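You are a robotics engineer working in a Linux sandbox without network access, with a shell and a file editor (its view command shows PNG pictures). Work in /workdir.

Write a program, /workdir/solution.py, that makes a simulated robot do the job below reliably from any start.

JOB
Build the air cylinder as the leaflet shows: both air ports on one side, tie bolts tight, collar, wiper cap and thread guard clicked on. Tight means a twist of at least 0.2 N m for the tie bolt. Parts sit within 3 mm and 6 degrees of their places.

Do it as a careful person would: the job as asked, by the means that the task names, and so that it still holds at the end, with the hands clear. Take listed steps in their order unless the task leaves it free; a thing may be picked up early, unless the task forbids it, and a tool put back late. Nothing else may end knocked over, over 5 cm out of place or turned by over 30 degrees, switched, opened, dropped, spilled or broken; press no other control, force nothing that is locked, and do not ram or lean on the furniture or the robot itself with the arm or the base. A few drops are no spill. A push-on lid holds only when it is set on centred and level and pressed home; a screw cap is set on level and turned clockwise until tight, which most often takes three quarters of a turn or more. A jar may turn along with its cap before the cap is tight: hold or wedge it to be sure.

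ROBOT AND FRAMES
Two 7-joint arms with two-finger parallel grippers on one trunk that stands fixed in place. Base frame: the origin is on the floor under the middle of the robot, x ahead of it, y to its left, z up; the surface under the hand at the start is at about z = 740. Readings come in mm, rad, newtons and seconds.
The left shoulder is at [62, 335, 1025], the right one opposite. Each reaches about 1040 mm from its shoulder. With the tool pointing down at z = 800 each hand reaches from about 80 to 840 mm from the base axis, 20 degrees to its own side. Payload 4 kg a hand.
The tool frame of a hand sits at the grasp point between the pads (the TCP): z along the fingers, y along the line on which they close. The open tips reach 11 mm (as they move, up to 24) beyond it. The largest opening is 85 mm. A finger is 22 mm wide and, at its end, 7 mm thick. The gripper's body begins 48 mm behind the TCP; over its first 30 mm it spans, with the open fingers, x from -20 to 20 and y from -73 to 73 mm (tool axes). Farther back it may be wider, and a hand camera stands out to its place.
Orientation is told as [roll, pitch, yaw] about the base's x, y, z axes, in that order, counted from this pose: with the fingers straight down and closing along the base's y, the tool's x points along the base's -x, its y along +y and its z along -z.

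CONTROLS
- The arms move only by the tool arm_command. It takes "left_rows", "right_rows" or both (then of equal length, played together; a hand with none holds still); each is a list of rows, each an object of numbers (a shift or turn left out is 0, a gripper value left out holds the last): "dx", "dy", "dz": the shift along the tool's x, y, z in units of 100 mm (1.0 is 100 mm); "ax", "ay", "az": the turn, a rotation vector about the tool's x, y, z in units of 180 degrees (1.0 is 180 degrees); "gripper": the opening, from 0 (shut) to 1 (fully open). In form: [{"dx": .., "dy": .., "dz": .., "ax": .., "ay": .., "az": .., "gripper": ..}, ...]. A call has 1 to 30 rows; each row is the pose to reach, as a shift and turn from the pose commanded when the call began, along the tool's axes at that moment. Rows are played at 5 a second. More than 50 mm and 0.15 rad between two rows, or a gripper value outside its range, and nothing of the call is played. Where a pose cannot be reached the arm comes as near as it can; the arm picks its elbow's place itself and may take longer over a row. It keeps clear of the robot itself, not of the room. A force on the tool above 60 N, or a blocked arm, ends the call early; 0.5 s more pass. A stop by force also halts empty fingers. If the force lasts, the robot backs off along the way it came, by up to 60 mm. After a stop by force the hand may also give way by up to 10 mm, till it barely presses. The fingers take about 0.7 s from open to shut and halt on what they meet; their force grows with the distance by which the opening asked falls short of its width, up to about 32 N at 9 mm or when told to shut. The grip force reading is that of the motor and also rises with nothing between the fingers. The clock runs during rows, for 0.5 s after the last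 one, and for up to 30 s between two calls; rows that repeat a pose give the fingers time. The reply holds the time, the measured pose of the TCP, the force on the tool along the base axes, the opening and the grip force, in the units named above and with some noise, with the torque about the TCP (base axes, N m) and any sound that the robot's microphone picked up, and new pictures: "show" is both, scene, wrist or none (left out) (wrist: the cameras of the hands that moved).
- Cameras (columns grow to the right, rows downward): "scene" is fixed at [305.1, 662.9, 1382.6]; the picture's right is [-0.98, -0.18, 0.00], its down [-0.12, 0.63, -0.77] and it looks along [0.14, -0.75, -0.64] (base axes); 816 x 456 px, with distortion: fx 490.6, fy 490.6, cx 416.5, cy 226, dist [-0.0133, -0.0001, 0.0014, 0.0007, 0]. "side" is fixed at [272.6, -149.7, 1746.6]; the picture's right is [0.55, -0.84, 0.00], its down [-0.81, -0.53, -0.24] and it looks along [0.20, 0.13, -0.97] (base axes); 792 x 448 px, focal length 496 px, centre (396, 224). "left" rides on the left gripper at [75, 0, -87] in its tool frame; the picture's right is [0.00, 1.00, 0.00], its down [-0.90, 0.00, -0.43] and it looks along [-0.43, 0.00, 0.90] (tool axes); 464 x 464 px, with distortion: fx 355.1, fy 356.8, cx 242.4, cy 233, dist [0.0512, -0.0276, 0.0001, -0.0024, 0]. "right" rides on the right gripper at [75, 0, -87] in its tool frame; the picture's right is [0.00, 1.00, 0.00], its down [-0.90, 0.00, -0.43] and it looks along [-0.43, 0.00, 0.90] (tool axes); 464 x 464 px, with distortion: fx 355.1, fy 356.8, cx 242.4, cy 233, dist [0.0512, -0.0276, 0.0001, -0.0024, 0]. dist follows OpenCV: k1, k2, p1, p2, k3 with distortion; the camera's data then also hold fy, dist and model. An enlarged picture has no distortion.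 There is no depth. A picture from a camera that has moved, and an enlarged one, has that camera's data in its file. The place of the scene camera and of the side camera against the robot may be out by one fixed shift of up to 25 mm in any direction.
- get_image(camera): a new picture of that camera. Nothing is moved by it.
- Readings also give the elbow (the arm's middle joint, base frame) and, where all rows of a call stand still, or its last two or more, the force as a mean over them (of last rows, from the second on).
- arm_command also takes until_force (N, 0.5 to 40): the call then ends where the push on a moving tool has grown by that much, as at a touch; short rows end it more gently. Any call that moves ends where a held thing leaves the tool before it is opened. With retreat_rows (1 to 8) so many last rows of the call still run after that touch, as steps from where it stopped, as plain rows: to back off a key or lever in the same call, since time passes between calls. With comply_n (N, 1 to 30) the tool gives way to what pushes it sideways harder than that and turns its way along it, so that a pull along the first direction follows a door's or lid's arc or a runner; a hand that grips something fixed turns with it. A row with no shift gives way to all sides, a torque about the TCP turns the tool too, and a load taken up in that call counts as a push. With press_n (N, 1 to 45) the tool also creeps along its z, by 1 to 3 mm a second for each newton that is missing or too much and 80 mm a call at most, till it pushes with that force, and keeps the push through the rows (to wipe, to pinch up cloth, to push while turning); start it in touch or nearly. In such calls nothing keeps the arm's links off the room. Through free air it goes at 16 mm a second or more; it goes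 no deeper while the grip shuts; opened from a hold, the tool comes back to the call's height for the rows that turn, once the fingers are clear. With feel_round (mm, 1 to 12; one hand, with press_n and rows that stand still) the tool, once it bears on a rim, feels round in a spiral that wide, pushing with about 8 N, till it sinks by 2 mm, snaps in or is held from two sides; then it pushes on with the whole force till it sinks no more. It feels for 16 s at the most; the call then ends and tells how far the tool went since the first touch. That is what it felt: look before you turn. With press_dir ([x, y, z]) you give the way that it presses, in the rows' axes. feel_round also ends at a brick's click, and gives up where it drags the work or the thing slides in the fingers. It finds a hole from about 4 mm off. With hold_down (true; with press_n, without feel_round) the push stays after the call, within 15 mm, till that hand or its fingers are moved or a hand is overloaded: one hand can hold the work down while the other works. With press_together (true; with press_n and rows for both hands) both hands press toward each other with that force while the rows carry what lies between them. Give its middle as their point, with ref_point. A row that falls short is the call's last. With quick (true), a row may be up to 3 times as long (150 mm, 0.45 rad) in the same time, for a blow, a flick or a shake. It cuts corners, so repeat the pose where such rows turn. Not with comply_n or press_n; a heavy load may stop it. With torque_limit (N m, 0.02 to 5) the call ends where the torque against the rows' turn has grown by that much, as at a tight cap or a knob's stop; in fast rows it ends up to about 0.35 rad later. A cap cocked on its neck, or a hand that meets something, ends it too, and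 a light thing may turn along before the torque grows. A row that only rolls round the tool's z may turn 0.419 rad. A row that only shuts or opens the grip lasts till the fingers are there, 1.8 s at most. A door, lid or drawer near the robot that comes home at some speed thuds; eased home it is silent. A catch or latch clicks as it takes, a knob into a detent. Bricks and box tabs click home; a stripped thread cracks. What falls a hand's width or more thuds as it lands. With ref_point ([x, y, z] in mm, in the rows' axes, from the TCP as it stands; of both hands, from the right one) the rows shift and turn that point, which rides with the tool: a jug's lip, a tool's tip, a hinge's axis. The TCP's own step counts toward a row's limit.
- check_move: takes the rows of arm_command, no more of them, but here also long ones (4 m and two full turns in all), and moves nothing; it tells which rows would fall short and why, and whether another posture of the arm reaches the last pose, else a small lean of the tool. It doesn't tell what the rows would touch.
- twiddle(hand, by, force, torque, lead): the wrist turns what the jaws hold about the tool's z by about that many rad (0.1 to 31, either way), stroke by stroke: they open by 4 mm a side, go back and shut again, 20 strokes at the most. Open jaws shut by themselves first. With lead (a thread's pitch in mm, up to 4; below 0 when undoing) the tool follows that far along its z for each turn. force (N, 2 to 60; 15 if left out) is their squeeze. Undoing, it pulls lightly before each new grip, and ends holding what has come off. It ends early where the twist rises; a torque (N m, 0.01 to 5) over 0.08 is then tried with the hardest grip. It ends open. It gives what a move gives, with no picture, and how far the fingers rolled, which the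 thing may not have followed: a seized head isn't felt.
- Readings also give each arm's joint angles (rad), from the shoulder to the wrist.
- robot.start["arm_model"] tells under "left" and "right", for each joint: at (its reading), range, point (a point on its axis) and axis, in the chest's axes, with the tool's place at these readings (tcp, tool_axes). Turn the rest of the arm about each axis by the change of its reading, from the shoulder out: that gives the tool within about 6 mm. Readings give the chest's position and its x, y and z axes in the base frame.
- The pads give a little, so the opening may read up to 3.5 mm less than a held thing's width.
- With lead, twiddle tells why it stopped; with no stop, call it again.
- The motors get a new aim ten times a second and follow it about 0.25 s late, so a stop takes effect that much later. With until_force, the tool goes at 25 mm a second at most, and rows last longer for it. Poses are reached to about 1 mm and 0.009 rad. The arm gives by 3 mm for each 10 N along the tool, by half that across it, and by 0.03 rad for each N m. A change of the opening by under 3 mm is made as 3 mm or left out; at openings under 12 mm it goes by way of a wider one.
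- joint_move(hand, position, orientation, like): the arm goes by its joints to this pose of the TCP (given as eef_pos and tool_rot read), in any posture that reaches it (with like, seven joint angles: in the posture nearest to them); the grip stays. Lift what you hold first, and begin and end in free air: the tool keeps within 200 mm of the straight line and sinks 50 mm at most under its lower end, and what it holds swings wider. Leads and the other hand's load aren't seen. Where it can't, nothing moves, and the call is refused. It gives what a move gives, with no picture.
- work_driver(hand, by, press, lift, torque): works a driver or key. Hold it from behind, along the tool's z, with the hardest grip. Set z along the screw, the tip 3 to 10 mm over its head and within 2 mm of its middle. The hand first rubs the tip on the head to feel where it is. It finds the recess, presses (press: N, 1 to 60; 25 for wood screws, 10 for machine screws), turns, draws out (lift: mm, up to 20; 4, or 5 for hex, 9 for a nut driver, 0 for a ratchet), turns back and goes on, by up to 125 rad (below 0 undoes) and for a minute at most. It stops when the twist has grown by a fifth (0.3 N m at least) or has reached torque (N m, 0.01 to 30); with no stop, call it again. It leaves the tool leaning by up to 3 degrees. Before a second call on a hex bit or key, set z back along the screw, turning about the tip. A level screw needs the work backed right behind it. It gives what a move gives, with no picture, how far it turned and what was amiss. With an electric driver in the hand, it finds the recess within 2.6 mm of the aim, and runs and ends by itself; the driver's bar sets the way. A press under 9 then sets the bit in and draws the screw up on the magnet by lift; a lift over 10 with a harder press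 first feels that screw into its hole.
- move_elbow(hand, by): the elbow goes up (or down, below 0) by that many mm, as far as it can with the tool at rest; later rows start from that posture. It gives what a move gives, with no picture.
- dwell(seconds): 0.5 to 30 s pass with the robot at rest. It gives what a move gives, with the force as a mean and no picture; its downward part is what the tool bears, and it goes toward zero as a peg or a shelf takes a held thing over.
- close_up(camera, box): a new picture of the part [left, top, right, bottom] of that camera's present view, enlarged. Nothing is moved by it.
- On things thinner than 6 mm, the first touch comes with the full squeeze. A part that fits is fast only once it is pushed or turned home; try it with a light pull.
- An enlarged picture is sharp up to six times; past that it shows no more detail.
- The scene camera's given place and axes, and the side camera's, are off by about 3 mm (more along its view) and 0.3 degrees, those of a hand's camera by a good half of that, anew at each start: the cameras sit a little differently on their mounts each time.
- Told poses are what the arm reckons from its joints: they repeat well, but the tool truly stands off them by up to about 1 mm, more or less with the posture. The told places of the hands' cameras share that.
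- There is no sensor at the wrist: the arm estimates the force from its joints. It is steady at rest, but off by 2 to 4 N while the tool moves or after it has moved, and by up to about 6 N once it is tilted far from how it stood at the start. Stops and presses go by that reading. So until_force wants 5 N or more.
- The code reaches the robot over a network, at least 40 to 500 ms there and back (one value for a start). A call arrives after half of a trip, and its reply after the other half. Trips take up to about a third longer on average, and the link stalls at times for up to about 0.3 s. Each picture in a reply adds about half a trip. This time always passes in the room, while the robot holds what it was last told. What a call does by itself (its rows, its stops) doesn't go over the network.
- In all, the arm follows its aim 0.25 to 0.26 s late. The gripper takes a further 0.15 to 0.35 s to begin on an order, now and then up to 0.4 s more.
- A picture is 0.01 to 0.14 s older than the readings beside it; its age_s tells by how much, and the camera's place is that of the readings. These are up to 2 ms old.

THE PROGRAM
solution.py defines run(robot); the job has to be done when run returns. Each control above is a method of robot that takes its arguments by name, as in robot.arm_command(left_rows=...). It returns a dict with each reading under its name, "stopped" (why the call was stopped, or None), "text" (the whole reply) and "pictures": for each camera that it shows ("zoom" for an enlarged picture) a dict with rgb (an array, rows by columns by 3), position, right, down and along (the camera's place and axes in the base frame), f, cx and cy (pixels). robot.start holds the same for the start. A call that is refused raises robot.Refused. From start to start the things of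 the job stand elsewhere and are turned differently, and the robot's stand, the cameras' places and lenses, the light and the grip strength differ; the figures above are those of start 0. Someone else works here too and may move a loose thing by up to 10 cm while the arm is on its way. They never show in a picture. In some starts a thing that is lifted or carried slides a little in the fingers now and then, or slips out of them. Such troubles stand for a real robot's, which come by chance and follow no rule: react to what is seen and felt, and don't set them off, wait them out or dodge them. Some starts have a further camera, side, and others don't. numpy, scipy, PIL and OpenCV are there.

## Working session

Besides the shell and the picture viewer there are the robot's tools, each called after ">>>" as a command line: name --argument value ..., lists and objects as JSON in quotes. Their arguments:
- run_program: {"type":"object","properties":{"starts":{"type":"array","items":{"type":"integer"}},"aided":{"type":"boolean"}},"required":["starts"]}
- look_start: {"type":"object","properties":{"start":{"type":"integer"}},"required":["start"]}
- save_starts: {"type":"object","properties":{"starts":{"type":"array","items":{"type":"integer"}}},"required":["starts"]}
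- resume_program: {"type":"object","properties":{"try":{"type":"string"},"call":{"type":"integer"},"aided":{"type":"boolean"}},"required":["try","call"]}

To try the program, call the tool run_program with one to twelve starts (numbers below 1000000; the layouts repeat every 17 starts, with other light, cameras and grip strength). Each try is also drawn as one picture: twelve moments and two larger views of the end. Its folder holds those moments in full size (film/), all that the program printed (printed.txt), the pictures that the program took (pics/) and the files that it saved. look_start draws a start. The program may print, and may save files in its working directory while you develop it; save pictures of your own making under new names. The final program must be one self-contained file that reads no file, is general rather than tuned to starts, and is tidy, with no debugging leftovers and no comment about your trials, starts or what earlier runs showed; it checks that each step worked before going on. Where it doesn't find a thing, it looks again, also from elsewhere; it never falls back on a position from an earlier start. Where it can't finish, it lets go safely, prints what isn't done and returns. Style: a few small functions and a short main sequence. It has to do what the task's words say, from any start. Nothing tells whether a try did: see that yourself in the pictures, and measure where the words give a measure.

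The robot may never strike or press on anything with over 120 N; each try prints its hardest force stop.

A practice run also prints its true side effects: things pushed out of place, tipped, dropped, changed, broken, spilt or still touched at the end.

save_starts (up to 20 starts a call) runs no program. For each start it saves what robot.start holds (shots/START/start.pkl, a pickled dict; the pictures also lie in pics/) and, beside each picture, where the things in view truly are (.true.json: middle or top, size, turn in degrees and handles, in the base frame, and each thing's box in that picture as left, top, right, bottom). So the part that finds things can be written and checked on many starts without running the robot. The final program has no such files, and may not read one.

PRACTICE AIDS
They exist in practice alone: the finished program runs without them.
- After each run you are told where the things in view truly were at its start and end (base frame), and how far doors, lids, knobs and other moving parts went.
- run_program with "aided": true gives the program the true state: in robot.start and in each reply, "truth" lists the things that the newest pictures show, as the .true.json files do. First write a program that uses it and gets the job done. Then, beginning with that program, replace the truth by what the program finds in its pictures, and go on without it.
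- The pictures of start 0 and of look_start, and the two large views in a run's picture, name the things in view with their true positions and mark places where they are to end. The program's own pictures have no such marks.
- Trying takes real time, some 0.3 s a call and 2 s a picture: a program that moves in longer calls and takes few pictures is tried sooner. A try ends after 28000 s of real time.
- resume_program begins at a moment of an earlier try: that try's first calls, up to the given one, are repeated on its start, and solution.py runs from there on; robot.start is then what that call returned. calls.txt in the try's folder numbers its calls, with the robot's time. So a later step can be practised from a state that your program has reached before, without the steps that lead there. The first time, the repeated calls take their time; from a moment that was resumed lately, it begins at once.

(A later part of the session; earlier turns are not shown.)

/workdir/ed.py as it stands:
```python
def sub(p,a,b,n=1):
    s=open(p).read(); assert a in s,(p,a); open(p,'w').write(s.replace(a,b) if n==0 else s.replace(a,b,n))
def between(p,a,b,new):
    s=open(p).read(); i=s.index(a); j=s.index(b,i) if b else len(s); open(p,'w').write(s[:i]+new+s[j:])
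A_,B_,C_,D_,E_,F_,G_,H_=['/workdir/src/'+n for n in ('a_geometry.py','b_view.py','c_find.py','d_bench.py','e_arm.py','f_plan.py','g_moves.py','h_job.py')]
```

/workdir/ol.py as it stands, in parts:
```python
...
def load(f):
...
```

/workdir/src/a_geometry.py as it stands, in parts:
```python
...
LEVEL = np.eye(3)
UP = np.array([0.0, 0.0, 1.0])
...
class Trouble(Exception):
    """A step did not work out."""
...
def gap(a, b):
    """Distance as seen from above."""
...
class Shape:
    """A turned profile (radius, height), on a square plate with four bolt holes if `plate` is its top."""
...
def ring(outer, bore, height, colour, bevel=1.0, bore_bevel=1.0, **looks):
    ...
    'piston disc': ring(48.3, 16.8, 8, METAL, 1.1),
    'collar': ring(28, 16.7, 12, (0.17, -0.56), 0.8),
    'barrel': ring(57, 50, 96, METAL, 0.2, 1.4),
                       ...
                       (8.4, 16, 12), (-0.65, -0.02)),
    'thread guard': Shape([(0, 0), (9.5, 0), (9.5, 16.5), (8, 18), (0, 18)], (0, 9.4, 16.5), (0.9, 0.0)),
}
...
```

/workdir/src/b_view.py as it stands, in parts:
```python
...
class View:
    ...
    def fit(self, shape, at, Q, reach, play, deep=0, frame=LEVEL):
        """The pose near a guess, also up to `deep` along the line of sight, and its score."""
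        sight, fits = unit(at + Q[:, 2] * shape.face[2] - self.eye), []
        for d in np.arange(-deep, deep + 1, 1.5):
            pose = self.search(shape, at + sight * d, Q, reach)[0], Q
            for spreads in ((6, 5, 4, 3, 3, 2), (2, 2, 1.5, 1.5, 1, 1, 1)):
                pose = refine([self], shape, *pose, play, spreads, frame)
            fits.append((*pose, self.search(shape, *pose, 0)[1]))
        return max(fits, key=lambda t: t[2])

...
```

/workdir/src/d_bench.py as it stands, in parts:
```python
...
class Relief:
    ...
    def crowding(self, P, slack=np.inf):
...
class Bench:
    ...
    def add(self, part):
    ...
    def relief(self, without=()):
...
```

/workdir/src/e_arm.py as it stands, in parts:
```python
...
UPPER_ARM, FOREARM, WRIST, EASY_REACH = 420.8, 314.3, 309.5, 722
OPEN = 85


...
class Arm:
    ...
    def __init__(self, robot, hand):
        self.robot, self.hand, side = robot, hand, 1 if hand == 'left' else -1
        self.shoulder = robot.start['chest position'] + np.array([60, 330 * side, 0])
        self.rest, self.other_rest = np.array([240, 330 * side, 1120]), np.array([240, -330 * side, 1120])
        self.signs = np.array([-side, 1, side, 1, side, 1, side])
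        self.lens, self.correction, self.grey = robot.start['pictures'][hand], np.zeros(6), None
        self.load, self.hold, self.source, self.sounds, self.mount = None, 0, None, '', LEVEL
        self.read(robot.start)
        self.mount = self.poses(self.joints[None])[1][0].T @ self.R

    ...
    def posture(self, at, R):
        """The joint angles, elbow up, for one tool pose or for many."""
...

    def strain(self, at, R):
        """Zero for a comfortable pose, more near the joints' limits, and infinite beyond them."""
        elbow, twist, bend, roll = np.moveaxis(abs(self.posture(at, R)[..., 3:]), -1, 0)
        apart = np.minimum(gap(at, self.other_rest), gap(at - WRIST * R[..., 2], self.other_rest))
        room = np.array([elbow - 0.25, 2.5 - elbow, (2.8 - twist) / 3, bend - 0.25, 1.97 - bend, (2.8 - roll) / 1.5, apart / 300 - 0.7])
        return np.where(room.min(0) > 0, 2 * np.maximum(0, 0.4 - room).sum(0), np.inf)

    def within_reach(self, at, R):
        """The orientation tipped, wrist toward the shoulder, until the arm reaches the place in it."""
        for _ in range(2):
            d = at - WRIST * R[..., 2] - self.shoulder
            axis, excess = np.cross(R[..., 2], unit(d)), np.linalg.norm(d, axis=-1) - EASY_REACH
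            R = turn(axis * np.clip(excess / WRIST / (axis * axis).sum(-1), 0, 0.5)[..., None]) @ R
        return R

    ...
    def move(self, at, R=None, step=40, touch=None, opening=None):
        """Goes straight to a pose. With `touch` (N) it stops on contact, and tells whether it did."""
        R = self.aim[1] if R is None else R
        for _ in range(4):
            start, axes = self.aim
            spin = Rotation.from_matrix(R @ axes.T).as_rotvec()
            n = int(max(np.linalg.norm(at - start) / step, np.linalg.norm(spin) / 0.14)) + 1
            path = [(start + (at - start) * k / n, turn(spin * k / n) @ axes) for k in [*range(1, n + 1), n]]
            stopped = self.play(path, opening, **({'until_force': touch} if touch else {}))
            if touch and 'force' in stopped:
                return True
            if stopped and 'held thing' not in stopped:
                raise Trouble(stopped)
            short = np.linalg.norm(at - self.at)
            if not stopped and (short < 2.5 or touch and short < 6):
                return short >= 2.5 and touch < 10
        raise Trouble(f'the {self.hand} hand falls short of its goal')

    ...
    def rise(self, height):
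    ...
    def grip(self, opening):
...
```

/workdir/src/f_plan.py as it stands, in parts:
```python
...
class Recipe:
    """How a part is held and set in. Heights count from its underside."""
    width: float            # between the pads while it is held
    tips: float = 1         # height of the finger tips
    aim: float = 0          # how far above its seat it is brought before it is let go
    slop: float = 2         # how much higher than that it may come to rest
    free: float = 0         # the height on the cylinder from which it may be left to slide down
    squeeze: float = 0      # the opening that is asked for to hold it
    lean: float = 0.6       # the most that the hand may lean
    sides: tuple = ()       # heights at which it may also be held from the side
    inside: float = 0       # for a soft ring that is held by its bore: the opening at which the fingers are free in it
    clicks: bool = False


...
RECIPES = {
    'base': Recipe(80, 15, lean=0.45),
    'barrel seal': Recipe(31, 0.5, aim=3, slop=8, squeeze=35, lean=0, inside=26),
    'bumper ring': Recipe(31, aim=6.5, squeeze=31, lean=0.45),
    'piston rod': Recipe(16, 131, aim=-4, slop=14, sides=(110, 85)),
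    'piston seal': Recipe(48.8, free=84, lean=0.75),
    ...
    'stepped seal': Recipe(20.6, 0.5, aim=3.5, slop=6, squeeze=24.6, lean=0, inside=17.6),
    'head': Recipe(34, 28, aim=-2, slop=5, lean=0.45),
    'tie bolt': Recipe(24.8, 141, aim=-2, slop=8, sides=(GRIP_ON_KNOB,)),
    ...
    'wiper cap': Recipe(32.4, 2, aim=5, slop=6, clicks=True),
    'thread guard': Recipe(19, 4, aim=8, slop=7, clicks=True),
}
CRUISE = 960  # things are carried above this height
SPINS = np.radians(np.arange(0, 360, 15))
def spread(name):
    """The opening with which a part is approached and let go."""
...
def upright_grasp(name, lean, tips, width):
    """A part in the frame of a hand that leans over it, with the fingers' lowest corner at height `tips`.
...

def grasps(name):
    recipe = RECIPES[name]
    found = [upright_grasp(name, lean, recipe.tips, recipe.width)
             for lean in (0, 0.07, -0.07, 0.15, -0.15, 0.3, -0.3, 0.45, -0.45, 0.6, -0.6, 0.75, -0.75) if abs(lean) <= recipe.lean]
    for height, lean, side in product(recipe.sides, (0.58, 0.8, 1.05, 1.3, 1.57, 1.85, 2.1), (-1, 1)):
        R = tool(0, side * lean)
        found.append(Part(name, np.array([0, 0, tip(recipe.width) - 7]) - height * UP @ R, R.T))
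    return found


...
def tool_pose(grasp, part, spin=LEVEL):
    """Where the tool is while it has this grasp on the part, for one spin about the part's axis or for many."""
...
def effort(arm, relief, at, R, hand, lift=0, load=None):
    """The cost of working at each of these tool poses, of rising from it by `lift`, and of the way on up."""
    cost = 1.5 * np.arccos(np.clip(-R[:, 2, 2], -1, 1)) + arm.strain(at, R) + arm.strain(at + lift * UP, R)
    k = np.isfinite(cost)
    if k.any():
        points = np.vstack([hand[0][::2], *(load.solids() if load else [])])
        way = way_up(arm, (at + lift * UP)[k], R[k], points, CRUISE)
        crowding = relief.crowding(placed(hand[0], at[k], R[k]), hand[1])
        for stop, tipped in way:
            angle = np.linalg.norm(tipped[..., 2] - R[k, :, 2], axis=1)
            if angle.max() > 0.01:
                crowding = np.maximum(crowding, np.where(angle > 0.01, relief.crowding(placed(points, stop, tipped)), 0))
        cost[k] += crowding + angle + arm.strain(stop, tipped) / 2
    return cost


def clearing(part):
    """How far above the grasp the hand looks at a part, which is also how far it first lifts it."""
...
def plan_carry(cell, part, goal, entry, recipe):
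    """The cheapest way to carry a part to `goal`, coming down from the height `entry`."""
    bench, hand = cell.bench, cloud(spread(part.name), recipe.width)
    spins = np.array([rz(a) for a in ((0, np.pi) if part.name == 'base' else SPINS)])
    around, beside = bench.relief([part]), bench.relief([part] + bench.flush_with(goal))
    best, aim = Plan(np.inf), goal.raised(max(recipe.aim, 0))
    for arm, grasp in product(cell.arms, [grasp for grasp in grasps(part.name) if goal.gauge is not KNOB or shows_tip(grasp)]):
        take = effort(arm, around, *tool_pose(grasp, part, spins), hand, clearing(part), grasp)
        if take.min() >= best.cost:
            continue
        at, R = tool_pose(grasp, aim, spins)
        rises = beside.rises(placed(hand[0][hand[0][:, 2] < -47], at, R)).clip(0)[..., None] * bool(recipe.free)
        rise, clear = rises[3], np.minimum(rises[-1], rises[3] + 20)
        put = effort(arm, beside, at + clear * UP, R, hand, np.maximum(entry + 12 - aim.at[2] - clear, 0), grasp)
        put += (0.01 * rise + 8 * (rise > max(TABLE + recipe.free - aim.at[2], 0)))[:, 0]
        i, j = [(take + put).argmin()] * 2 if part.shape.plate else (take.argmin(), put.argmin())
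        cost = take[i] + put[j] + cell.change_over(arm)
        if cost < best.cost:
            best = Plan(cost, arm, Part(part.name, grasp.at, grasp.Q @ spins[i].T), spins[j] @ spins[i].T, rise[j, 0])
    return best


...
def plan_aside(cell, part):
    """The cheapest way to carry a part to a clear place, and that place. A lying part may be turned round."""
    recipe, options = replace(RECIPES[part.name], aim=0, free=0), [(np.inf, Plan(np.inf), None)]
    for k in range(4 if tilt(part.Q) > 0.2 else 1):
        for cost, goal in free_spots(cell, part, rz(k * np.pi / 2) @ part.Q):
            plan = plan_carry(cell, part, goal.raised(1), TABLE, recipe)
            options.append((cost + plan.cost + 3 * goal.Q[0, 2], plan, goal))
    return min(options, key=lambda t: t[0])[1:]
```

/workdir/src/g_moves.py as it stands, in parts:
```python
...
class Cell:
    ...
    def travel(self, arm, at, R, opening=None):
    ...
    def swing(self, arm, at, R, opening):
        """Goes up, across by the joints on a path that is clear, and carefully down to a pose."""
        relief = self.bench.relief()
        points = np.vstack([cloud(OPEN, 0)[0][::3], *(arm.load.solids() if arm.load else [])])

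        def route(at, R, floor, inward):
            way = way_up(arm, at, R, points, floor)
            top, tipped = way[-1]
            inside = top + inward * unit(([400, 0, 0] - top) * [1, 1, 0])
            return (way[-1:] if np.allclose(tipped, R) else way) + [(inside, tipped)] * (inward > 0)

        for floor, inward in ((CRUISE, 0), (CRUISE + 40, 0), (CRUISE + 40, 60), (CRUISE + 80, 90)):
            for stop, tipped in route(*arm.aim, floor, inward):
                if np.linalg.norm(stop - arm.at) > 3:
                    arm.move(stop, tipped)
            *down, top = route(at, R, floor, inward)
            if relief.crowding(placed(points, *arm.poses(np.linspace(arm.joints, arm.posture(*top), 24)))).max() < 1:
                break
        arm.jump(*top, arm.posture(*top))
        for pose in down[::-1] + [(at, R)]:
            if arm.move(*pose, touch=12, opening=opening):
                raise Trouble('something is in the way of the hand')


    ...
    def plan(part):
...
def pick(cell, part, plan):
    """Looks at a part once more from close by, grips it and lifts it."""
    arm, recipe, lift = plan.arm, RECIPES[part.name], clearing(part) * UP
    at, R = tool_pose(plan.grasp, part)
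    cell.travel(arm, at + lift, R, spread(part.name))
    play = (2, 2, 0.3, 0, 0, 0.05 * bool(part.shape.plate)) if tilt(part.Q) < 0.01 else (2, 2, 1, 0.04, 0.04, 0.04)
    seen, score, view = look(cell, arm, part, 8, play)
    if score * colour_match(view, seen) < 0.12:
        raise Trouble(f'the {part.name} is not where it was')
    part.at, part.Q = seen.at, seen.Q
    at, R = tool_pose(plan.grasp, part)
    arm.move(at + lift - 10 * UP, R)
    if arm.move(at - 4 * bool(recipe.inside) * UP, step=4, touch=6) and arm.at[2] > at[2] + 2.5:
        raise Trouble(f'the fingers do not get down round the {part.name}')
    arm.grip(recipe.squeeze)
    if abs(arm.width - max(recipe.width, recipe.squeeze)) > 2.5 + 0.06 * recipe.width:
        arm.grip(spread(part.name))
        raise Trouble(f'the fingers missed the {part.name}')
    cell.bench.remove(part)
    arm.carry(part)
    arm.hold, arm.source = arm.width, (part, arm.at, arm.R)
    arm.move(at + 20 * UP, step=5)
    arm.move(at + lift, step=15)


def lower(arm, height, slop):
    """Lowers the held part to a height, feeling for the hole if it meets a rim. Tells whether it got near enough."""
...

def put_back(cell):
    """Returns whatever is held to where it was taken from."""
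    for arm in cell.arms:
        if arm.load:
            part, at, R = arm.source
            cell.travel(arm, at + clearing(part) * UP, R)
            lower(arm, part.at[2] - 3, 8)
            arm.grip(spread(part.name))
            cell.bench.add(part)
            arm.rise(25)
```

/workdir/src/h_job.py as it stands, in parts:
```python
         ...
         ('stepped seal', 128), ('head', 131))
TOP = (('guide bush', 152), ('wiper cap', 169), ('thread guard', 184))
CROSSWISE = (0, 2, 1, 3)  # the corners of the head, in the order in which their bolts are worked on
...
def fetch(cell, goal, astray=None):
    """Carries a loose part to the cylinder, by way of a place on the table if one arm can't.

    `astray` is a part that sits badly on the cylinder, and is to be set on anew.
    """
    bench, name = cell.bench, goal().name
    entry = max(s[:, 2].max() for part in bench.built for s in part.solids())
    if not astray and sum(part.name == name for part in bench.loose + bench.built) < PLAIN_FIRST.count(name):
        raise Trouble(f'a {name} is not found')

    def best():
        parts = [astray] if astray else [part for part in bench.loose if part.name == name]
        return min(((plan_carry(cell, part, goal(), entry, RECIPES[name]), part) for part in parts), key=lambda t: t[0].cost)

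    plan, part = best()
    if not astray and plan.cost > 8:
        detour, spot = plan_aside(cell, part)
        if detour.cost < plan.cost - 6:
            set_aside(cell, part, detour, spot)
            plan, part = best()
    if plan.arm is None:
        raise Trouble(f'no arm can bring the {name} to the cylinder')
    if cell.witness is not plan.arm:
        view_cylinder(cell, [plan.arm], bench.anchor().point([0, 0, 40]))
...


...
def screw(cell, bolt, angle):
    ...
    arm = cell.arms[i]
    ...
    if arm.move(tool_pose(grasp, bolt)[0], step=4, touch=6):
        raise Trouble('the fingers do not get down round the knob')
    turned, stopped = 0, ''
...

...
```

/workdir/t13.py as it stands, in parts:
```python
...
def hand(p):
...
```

```bash
cd /workdir; for s in 43 45 48; do grep -A20 '>> pick head' runs/036_start$s/log.txt | grep -E '#.* (c|arm_c) ' | cut -c1-110 | sed -n 3,9p; echo; done
```

```text
  #406 arm_c r t1082.6 n2  p[460.8, -174.3, 831.8] F[-1.4, -0.4, 1.6] w47.9
  #407 arm_c r t1085.7 n12 until_force=6 p[460.6, -174.1, 791.4] F[0.3, -0.6, 0.8] w47.9
  #408 arm_c r t1087.8 n4  p[460.6, -174.1, 791.7] F[0.1, -2.7, 1.2] w34.0
  #409 arm_c r t1089.7 n6  p[460.4, -174.0, 811.4] F[-0.3, 0.1, -2.6] w34.0
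  #410 arm_c r t1091.2 n4  p[460.9, -174.1, 841.8] F[-1.0, -1.7, -3.9] w34.0
  #411 arm_c r t1093.1 n6  p[460.4, -173.9, 1012.3] F[-0.6, -1.5, -2.3] w34.0
  #413 arm_c r t1096.6 n2 until_force=12 p[466.9, 77.2, 1004.1] F[-0.2, -1.0, -1.9] w34.0

  #515 arm_c r t1330.3 n2  p[453.2, -368.6, 831.8] F[-0.3, -0.7, 0.6] w48.0
  #516 arm_c r t1333.5 n12 until_force=6 p[453.0, -368.2, 792.2] F[1.8, -0.7, 0.2] w48.0
  #517 arm_c r t1335.5 n4  p[453.2, -368.3, 792.5] F[1.9, -0.8, 0.2] w34.1
  #518 arm_c r t1337.4 n6  p[454.2, -368.3, 812.4] F[1.1, -1.3, -4.6] w34.1
  #519 arm_c r t1339.0 n4  p[453.9, -368.4, 842.5] F[0.6, 0.0, -4.8] w34.1
  #520 arm_c r t1340.9 n6  p[453.6, -368.9, 1012.5] F[1.1, -1.0, -3.7] w34.1
  #522 arm_c r t1352.8 n2 until_force=12 p[445.1, 63.8, 1004.6] F[1.4, -0.4, -3.0] w34.1

  #382 arm_c r t1113.8 n2  p[440.9, -256.2, 831.9] F[-0.5, -0.4, 0.1] w48.0
  #383 arm_c r t1117.0 n12 until_force=6 p[440.7, -256.6, 791.6] F[-0.1, -1.6, 1.9] w48.0
  #384 arm_c r t1119.0 n4  p[440.5, -256.5, 791.9] F[-1.5, -1.3, 1.4] w33.6
  #385 arm_c r t1121.0 n6  p[441.5, -256.3, 812.0] F[-0.2, -1.4, -4.8] w33.6
  #386 arm_c r t1122.6 n4  p[440.8, -256.7, 841.5] F[-0.1, -1.3, -5.2] w33.6
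  #387 arm_c r t1124.7 n6  p[441.2, -256.0, 1013.0] F[-1.2, -1.0, -5.1] w33.6
  #389 arm_c r t1129.1 n2 until_force=12 p[440.9, 53.8, 1004.8] F[1.0, -0.5, -3.1] w33.6
```

```bash
cd /workdir; cp -r src src_bak2; python3 - <<'E'
from ed import *
sub(A_,"ring(28, 16.7, 12, (0.17, -0.56), 0.8)","ring(28, 16.8, 11, (0.17, -0.56), 0.8)")
sub(A_,"Shape([(0, 0), (9.5, 0), (9.5, 16.5), (8, 18), (0, 18)], (0, 9.4, 16.5), (0.9, 0.0))",
 "Shape([(0, 15), (6, 15), (6, 0.8), (6.8, 0), (8.6, 0), (9.5, 0.9), (9.5, 16.2), (8, 17.7), (0, 17.7)],\n                          (0, 9.4, 16.5), (0.9, 0.0))")
sub(E_,"""        self.load, self.hold, self.source, self.sounds, self.mount = None, 0, None, '', LEVEL
""","""        self.load, self.hold, self.source, self.sounds, self.mishaps, self.mount = None, 0, None, '', [], LEVEL
""")
between(E_,"    def strain(","    def within_reach",'''    def elbow(self, at, R):
        return self.shoulder + UPPER_ARM * Rotation.from_euler('ZY', self.posture(at, R)[..., :2]).apply(UP)

    def strain(self, at, R, weight=0):
        """Zero for a comfortable pose, more near the arm's limits and where it has had a mishap, infinite beyond the limits."""
        elbow, twist, bend, roll = np.moveaxis(abs(self.posture(at, R)[..., 3:]), -1, 0)
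        wrist = at - WRIST * R[..., 2]
        apart = np.minimum(gap(at, self.other_rest), gap(wrist, self.other_rest))
        torque = (30.6 * gap(wrist, self.shoulder) + (10 + weight) * gap(at, self.shoulder)) / 1000
        room = np.array([elbow - 0.25, 2.5 - elbow, (2.8 - twist) / 3, (bend - 0.25) / 1.5, 1.97 - bend, (2.8 - roll) / 1.5,
                         apart / 300 - 0.7, (SHOULDER_TORQUE - torque) / 5])
        mishaps = sum((gap(at, place) < 40) & ((R * axes).sum((-2, -1)) > 2.85) for place, axes in self.mishaps)
        return np.where(room.min(0) > 0, 2 * np.maximum(0, 0.4 - room).sum(0) + mishaps, np.inf)

    def mishap(self, text):
        """A trouble that may be due to the present pose, which is less liked from now on."""
        self.mishaps.append((self.at, self.R))
        return Trouble(text)

''')
sub(E_,"OPEN = 85\n","SHOULDER_TORQUE = 33.8  # N m, the most that leaves enough for lifting\nOPEN = 85\n")
sub(E_,"""                raise Trouble(stopped)
            short =""","""                raise self.mishap(stopped)
            short =""")
sub(E_,"raise Trouble(f'the {self.hand} hand falls","raise self.mishap(f'the {self.hand} hand falls")
sub(E_,"""            raise Trouble(stopped)
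        if stopped:""","""            raise self.mishap(stopped)
        if stopped:""")
sub(G_,"raise Trouble('something is in","raise arm.mishap('something is in")
sub(G_,"raise Trouble(f'the fingers do not get down round the {part","raise arm.mishap(f'the fingers do not get down round the {part")
sub(G_,"raise Trouble(f'the fingers missed","raise arm.mishap(f'the fingers missed")
sub(H_,"raise Trouble('the fingers do not get down round the knob","raise arm.mishap('the fingers do not get down round the knob")
sub(F_,"    clicks: bool = False\n","    weight: float = 0       # N\n    clicks: bool = False\n")
sub(F_,"Recipe(80, 15, lean=0.45)","Recipe(80, 15, lean=0.75, weight=12)")
sub(F_,"slop=14, sides=(110, 85))","slop=14, sides=(110, 85), weight=4)")
sub(F_,"slop=5, lean=0.45)","slop=5, lean=0.45, weight=4.5)")
sub(F_,"Recipe(19, 4, aim=8, slop=7, clicks=True)","Recipe(19, 4, aim=8, slop=6, clicks=True)")
sub(H_,"('thread guard', 184)","('thread guard', 185)")
sub(F_,'''def grasps(name):
    recipe = RECIPES[name]
    found = [upright_grasp(name, lean, recipe.tips, recipe.width)
             for lean in (0, 0.07, -0.07, 0.15, -0.15, 0.3, -0.3, 0.45, -0.45, 0.6, -0.6, 0.75, -0.75) if abs(lean) <= recipe.lean]
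''','''def grasps(name, recipe):
    """The ways to hold a part. One that is pressed on while it is held needs a nearly upright hand."""
    most = 0.15 if recipe.clicks and not recipe.free else recipe.lean
    found = [upright_grasp(name, lean, recipe.tips, recipe.width)
             for lean in (0, 0.07, -0.07, 0.15, -0.15, 0.3, -0.3, 0.45, -0.45, 0.6, -0.6, 0.75, -0.75) if abs(lean) <= most]
''')
sub(F_,"for height, lean, side in product(recipe.sides,","for height, lean, side in product(recipe.sides * (most > 0.15),")
sub(F_,"[grasp for grasp in grasps(part.name) if","[grasp for grasp in grasps(part.name, recipe) if")
sub(F_,"""    cost = 1.5 * np.arccos(np.clip(-R[:, 2, 2], -1, 1)) + arm.strain(at, R) + arm.strain(at + lift * UP, R)
""","""    weight = RECIPES[load.name].weight if load else 0
    cost = 1.5 * np.arccos(np.clip(-R[:, 2, 2], -1, 1)) + arm.strain(at, R, weight) + arm.strain(at + lift * UP, R, weight)
    cost += relief.crowding(arm.elbow(at, R)[:, None] - [0, ELBOW_ROOM, 0])
""")
sub(F_,"CRUISE = 960 ","ELBOW_ROOM = 115  # kept between the elbow and the wall on the right\nCRUISE = 960 ")
sub(F_,"replace(RECIPES[part.name], aim=0, free=0), [","replace(RECIPES[part.name], aim=0, free=0, clicks=False), [")
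between(G_,"def put_back(cell):",None,'''def put_back(cell):
    """Returns whatever is held to where it was taken from, as it was gripped or else as it has been seen since."""
    for arm in cell.arms:
        if arm.load:
            part, *gripped = arm.source
            for at, R in (gripped, tool_pose(arm.load, part)):
                cell.travel(arm, at + clearing(part) * UP, R)
                if lower(arm, part.at[2] - 3, 12):
                    break
            arm.grip(spread(part.name))
            cell.bench.add(part)
            arm.rise(25)
''')
sub(B_,"        return max(fits, key=lambda t: t[2])","        return max(fits, key=lambda t: t[2] - 0.015 * gap(t[0], at))")
sub(H_,"""    if not astray and plan.cost > 8:
        detour, spot = plan_aside(cell, part)
        if detour.cost < plan.cost - 6:""","""    if not astray and plan.cost > 8:
        detour, spot = plan_aside(cell, part)
        if detour.cost < plan.cost - 6:""")
E
python3 t4.py
```

```text
L0 base [447. 127.] rem 0 sea:l1.3 rin:l1.3/0.15 rod:r1.8/0.15 sea:r3.8/0.75 rin:r4.4/0.75 rin:l3.0/0.75 sea:r3.9/0.75 dis:l1.9/0.07 col:l1.2 bar:l0.8 sea:l4.6 hea:r2.5/0.07 bol:l1.3/0.07 bol:l2.0/0.15 bol:r2.2/0.45 bol:l3.3/0.58 bus:r3.2 cap:r7.6/0.15 gua:r2.9/0.15 t8
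L1 base [450.  60.] rem 0 sea:r0.8 rin:l1.2/0.15 rod:r1.3/0.07 sea:r3.4/0.75 rin:r4.0/0.75 rin:l3.0/0.75 sea:r3.0/0.75 dis:l1.8 col:r2.3/0.30 bar:l0.8 sea:l4.6 hea:r1.5/0.07 bol:r0.8/0.07 bol:r1.4/0.15 bol:r1.6 bol:l1.6/0.07 bus:r3.1 cap:l3.8/0.15 gua:r2.0/0.07 t9
L2 base [539.  83.] rem 13 sea:r1.2 rin:r1.2 rod:r2.7/0.58 sea:l3.1/0.75 rin:r3.0/0.75 rin:l3.9/0.75 sea:r3.4/0.75 dis:l1.2 col:r1.6/0.07 bar:l0.7 sea:l5.3 hea:r1.1/0.07 bol:r1.6/0.15 bol:l2.6/0.45 bol:r2.2/0.45 bol:r3.2/0.30 bus:r3.9 cap:r2.6 gua:r1.7 t9
L3 base [517.  12.] rem 0 sea:r1.3 rin:l0.6 rod:r0.7 sea:r3.0/0.75 rin:r3.0/0.75 rin:r3.9/0.75 sea:r3.0/0.75 dis:r1.6/0.15 col:r2.0/0.30 bar:l0.9 sea:l4.5 hea:r2.0/0.30 bol:r1.4/0.07 bol:r2.0/0.15 bol:r2.3/0.45 bol:r1.9/0.15 bus:r2.5 cap:r2.9 gua:r1.9/0.07 t8
L4 base [520.  95.] rem 7 sea:r0.8 rin:l1.1/0.15 rod:r1.1/0.15 sea:r3.4/0.75 rin:r3.1/0.75 rin:l3.0/0.75 sea:r3.4/0.75 dis:r1.7 col:r1.8/0.15 bar:l0.7 sea:l5.1 hea:r1.8/0.30 bol:r1.0/0.15 bol:l1.6/0.07 bol:l1.8/0.15 bol:l3.2/0.58 bus:r3.5 cap:r2.8 gua:r1.8 t8
L5 base [604.  71.] rem 56 sea:r2.0 rin:l1.2 rod:r1.3/0.07 sea:r3.3/0.75 rin:l5.7/0.60 rin:l3.0/0.75 sea:r3.3/0.75 dis:r1.5/0.15 col:r1.8/0.15 bar:l1.9/0.30 sea:l4.6 hea:r2.6/0.45 bol:r2.5/0.45 bol:r3.2/0.60 bol:r3.8/0.60 bol:r2.7/0.45 bus:l3.0 cap:r4.1/0.07 gua:r2.0/0.15 t8
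L6 base [ 622. -230.] rem 174 MOVE [532.  86.] 2.5 sea:r2.3 rin:l1.1/0.07 rod:r2.9/0.12 sea:r3.0/0.75 rin:r5.9/0.75 rin:l3.4/0.75 sea:l3.1/0.75 dis:l1.7/0.15 col:r1.1 bar:l1.3 sea:r4.7 hea:l0.8 bol:r1.7/0.15 bol:r2.8/0.45 bol:r3.4/0.30 bol:r2.4/0.15 bus:l3.1/0.07 cap:l2.9 gua:r2.7/0.15 t8
L7 base [623. -31.] rem 131 MOVE [434. -38.] 2.4 sea:r1.5 rin:l1.0 rod:r0.7/0.07 sea:l3.0/0.75 rin:l3.0/0.75 rin:l3.0/0.75 sea:l5.3/0.75 dis:r1.0 col:r1.5/0.07 bar:l1.5/0.07 sea:l4.5 hea:r0.8 bol:r1.3 bol:r1.3 bol:r1.5 bol:r1.6/0.07 bus:r2.5 cap:l4.1/0.15 gua:r1.8/0.15 t8
L8 base [411. -32.] rem 0 sea:r1.7 rin:r1.6/0.30 rod:r0.5 sea:l3.8/0.75 rin:r5.2/0.75 rin:l3.1/0.75 sea:r5.1/0.60 dis:r2.9/0.07 col:r2.2/0.30 bar:r0.7 sea:l5.4 hea:r1.6/0.15 bol:r0.6 bol:r0.7/0.07 bol:r1.1 bol:r1.0 bus:r2.6 cap:r3.5/0.07 gua:r1.8/0.15 t7
L10 base [710.  31.] rem 439 MOVE [434. 135.] 7.6 sea:r2.4 rin:l1.0/0.15 rod:l1.7/0.30 sea:l3.3/0.60 rin:r3.8/0.75 rin:l3.6/0.60 sea:l3.9/0.75 dis:r2.2 col:l1.3/0.07 bar:l0.9 sea:l2.5 hea:r3.4/0.30 bol:l3.3/0.60 bol:r2.4/0.15 bol:r4.5/0.15 bol:r2.2/0.45 bus:l2.5 cap:l2.5 gua:r2.7/0.07 t9
L12 base [ 499. -123.] rem 10 sea:r1.7 rin:r1.1/0.07 rod:r2.4/0.45 sea:r3.0/0.75 rin:r3.3/0.60 rin:l3.0/0.75 sea:r3.4/0.75 dis:r10.6/0.07 col:r1.1 bar:l1.5/0.15 sea:l4.5 hea:r0.8 bol:r1.3 bol:r1.3 bol:r1.6/0.07 bol:r1.6/0.07 bus:r3.1/0.15 cap:l2.5 gua:r1.8/0.07 t8
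L13 base [536.  19.] rem 0 sea:r1.2 rin:r0.6 rod:r2.0/0.30 sea:l3.0/0.75 rin:r3.0/0.75 rin:l3.5/0.75 sea:l3.5/0.75 dis:r2.2 col:l1.5 bar:l0.9 sea:l4.5 hea:r0.9 bol:r1.5/0.15 bol:r2.5/0.15 bol:r2.3/0.30 bol:r1.7/0.15 bus:l2.5 cap:l3.7/0.07 gua:r1.7 t9
L15 base [558.  30.] rem 0 sea:r1.5 rin:r0.9/0.07 rod:r1.0/0.15 sea:r3.6/0.75 rin:r3.9/0.75 rin:l3.4/0.75 sea:l7.9/0.75 dis:l1.7/0.15 col:l1.1 bar:l0.8 sea:l5.4 hea:r0.9 bol:r1.5/0.15 bol:l3.5/0.60 bol:r3.0/0.45 bol:r2.8/0.15 bus:l2.5 cap:NONE[ 934. -188.][aside 6.6/0.60 [436. -34.] then 2.6] gua:r1.1/0.07 t9
L16 base [554. -17.] rem 0 sea:r0.9 rin:l1.2/0.07 rod:NONE[ 724. -405.][aside 2.9/0.29 [ 385. -196.] then 5.3] sea:l3.1/0.75 rin:r3.5/0.60 rin:l3.0/0.75 sea:r3.1/0.60 dis:r1.8/0.30 col:r2.1/0.07 bar:l1.5/0.07 sea:r5.1 hea:r1.1 bol:r1.9/0.30 bol:r2.1/0.15 bol:r1.8/0.15 bol:r1.9/0.15 bus:l2.9 cap:r2.9/0.07 gua:r2.0/0.15 t10
```

```bash
cd /workdir; python3 build.py skip
```

```text
1634 lines
```

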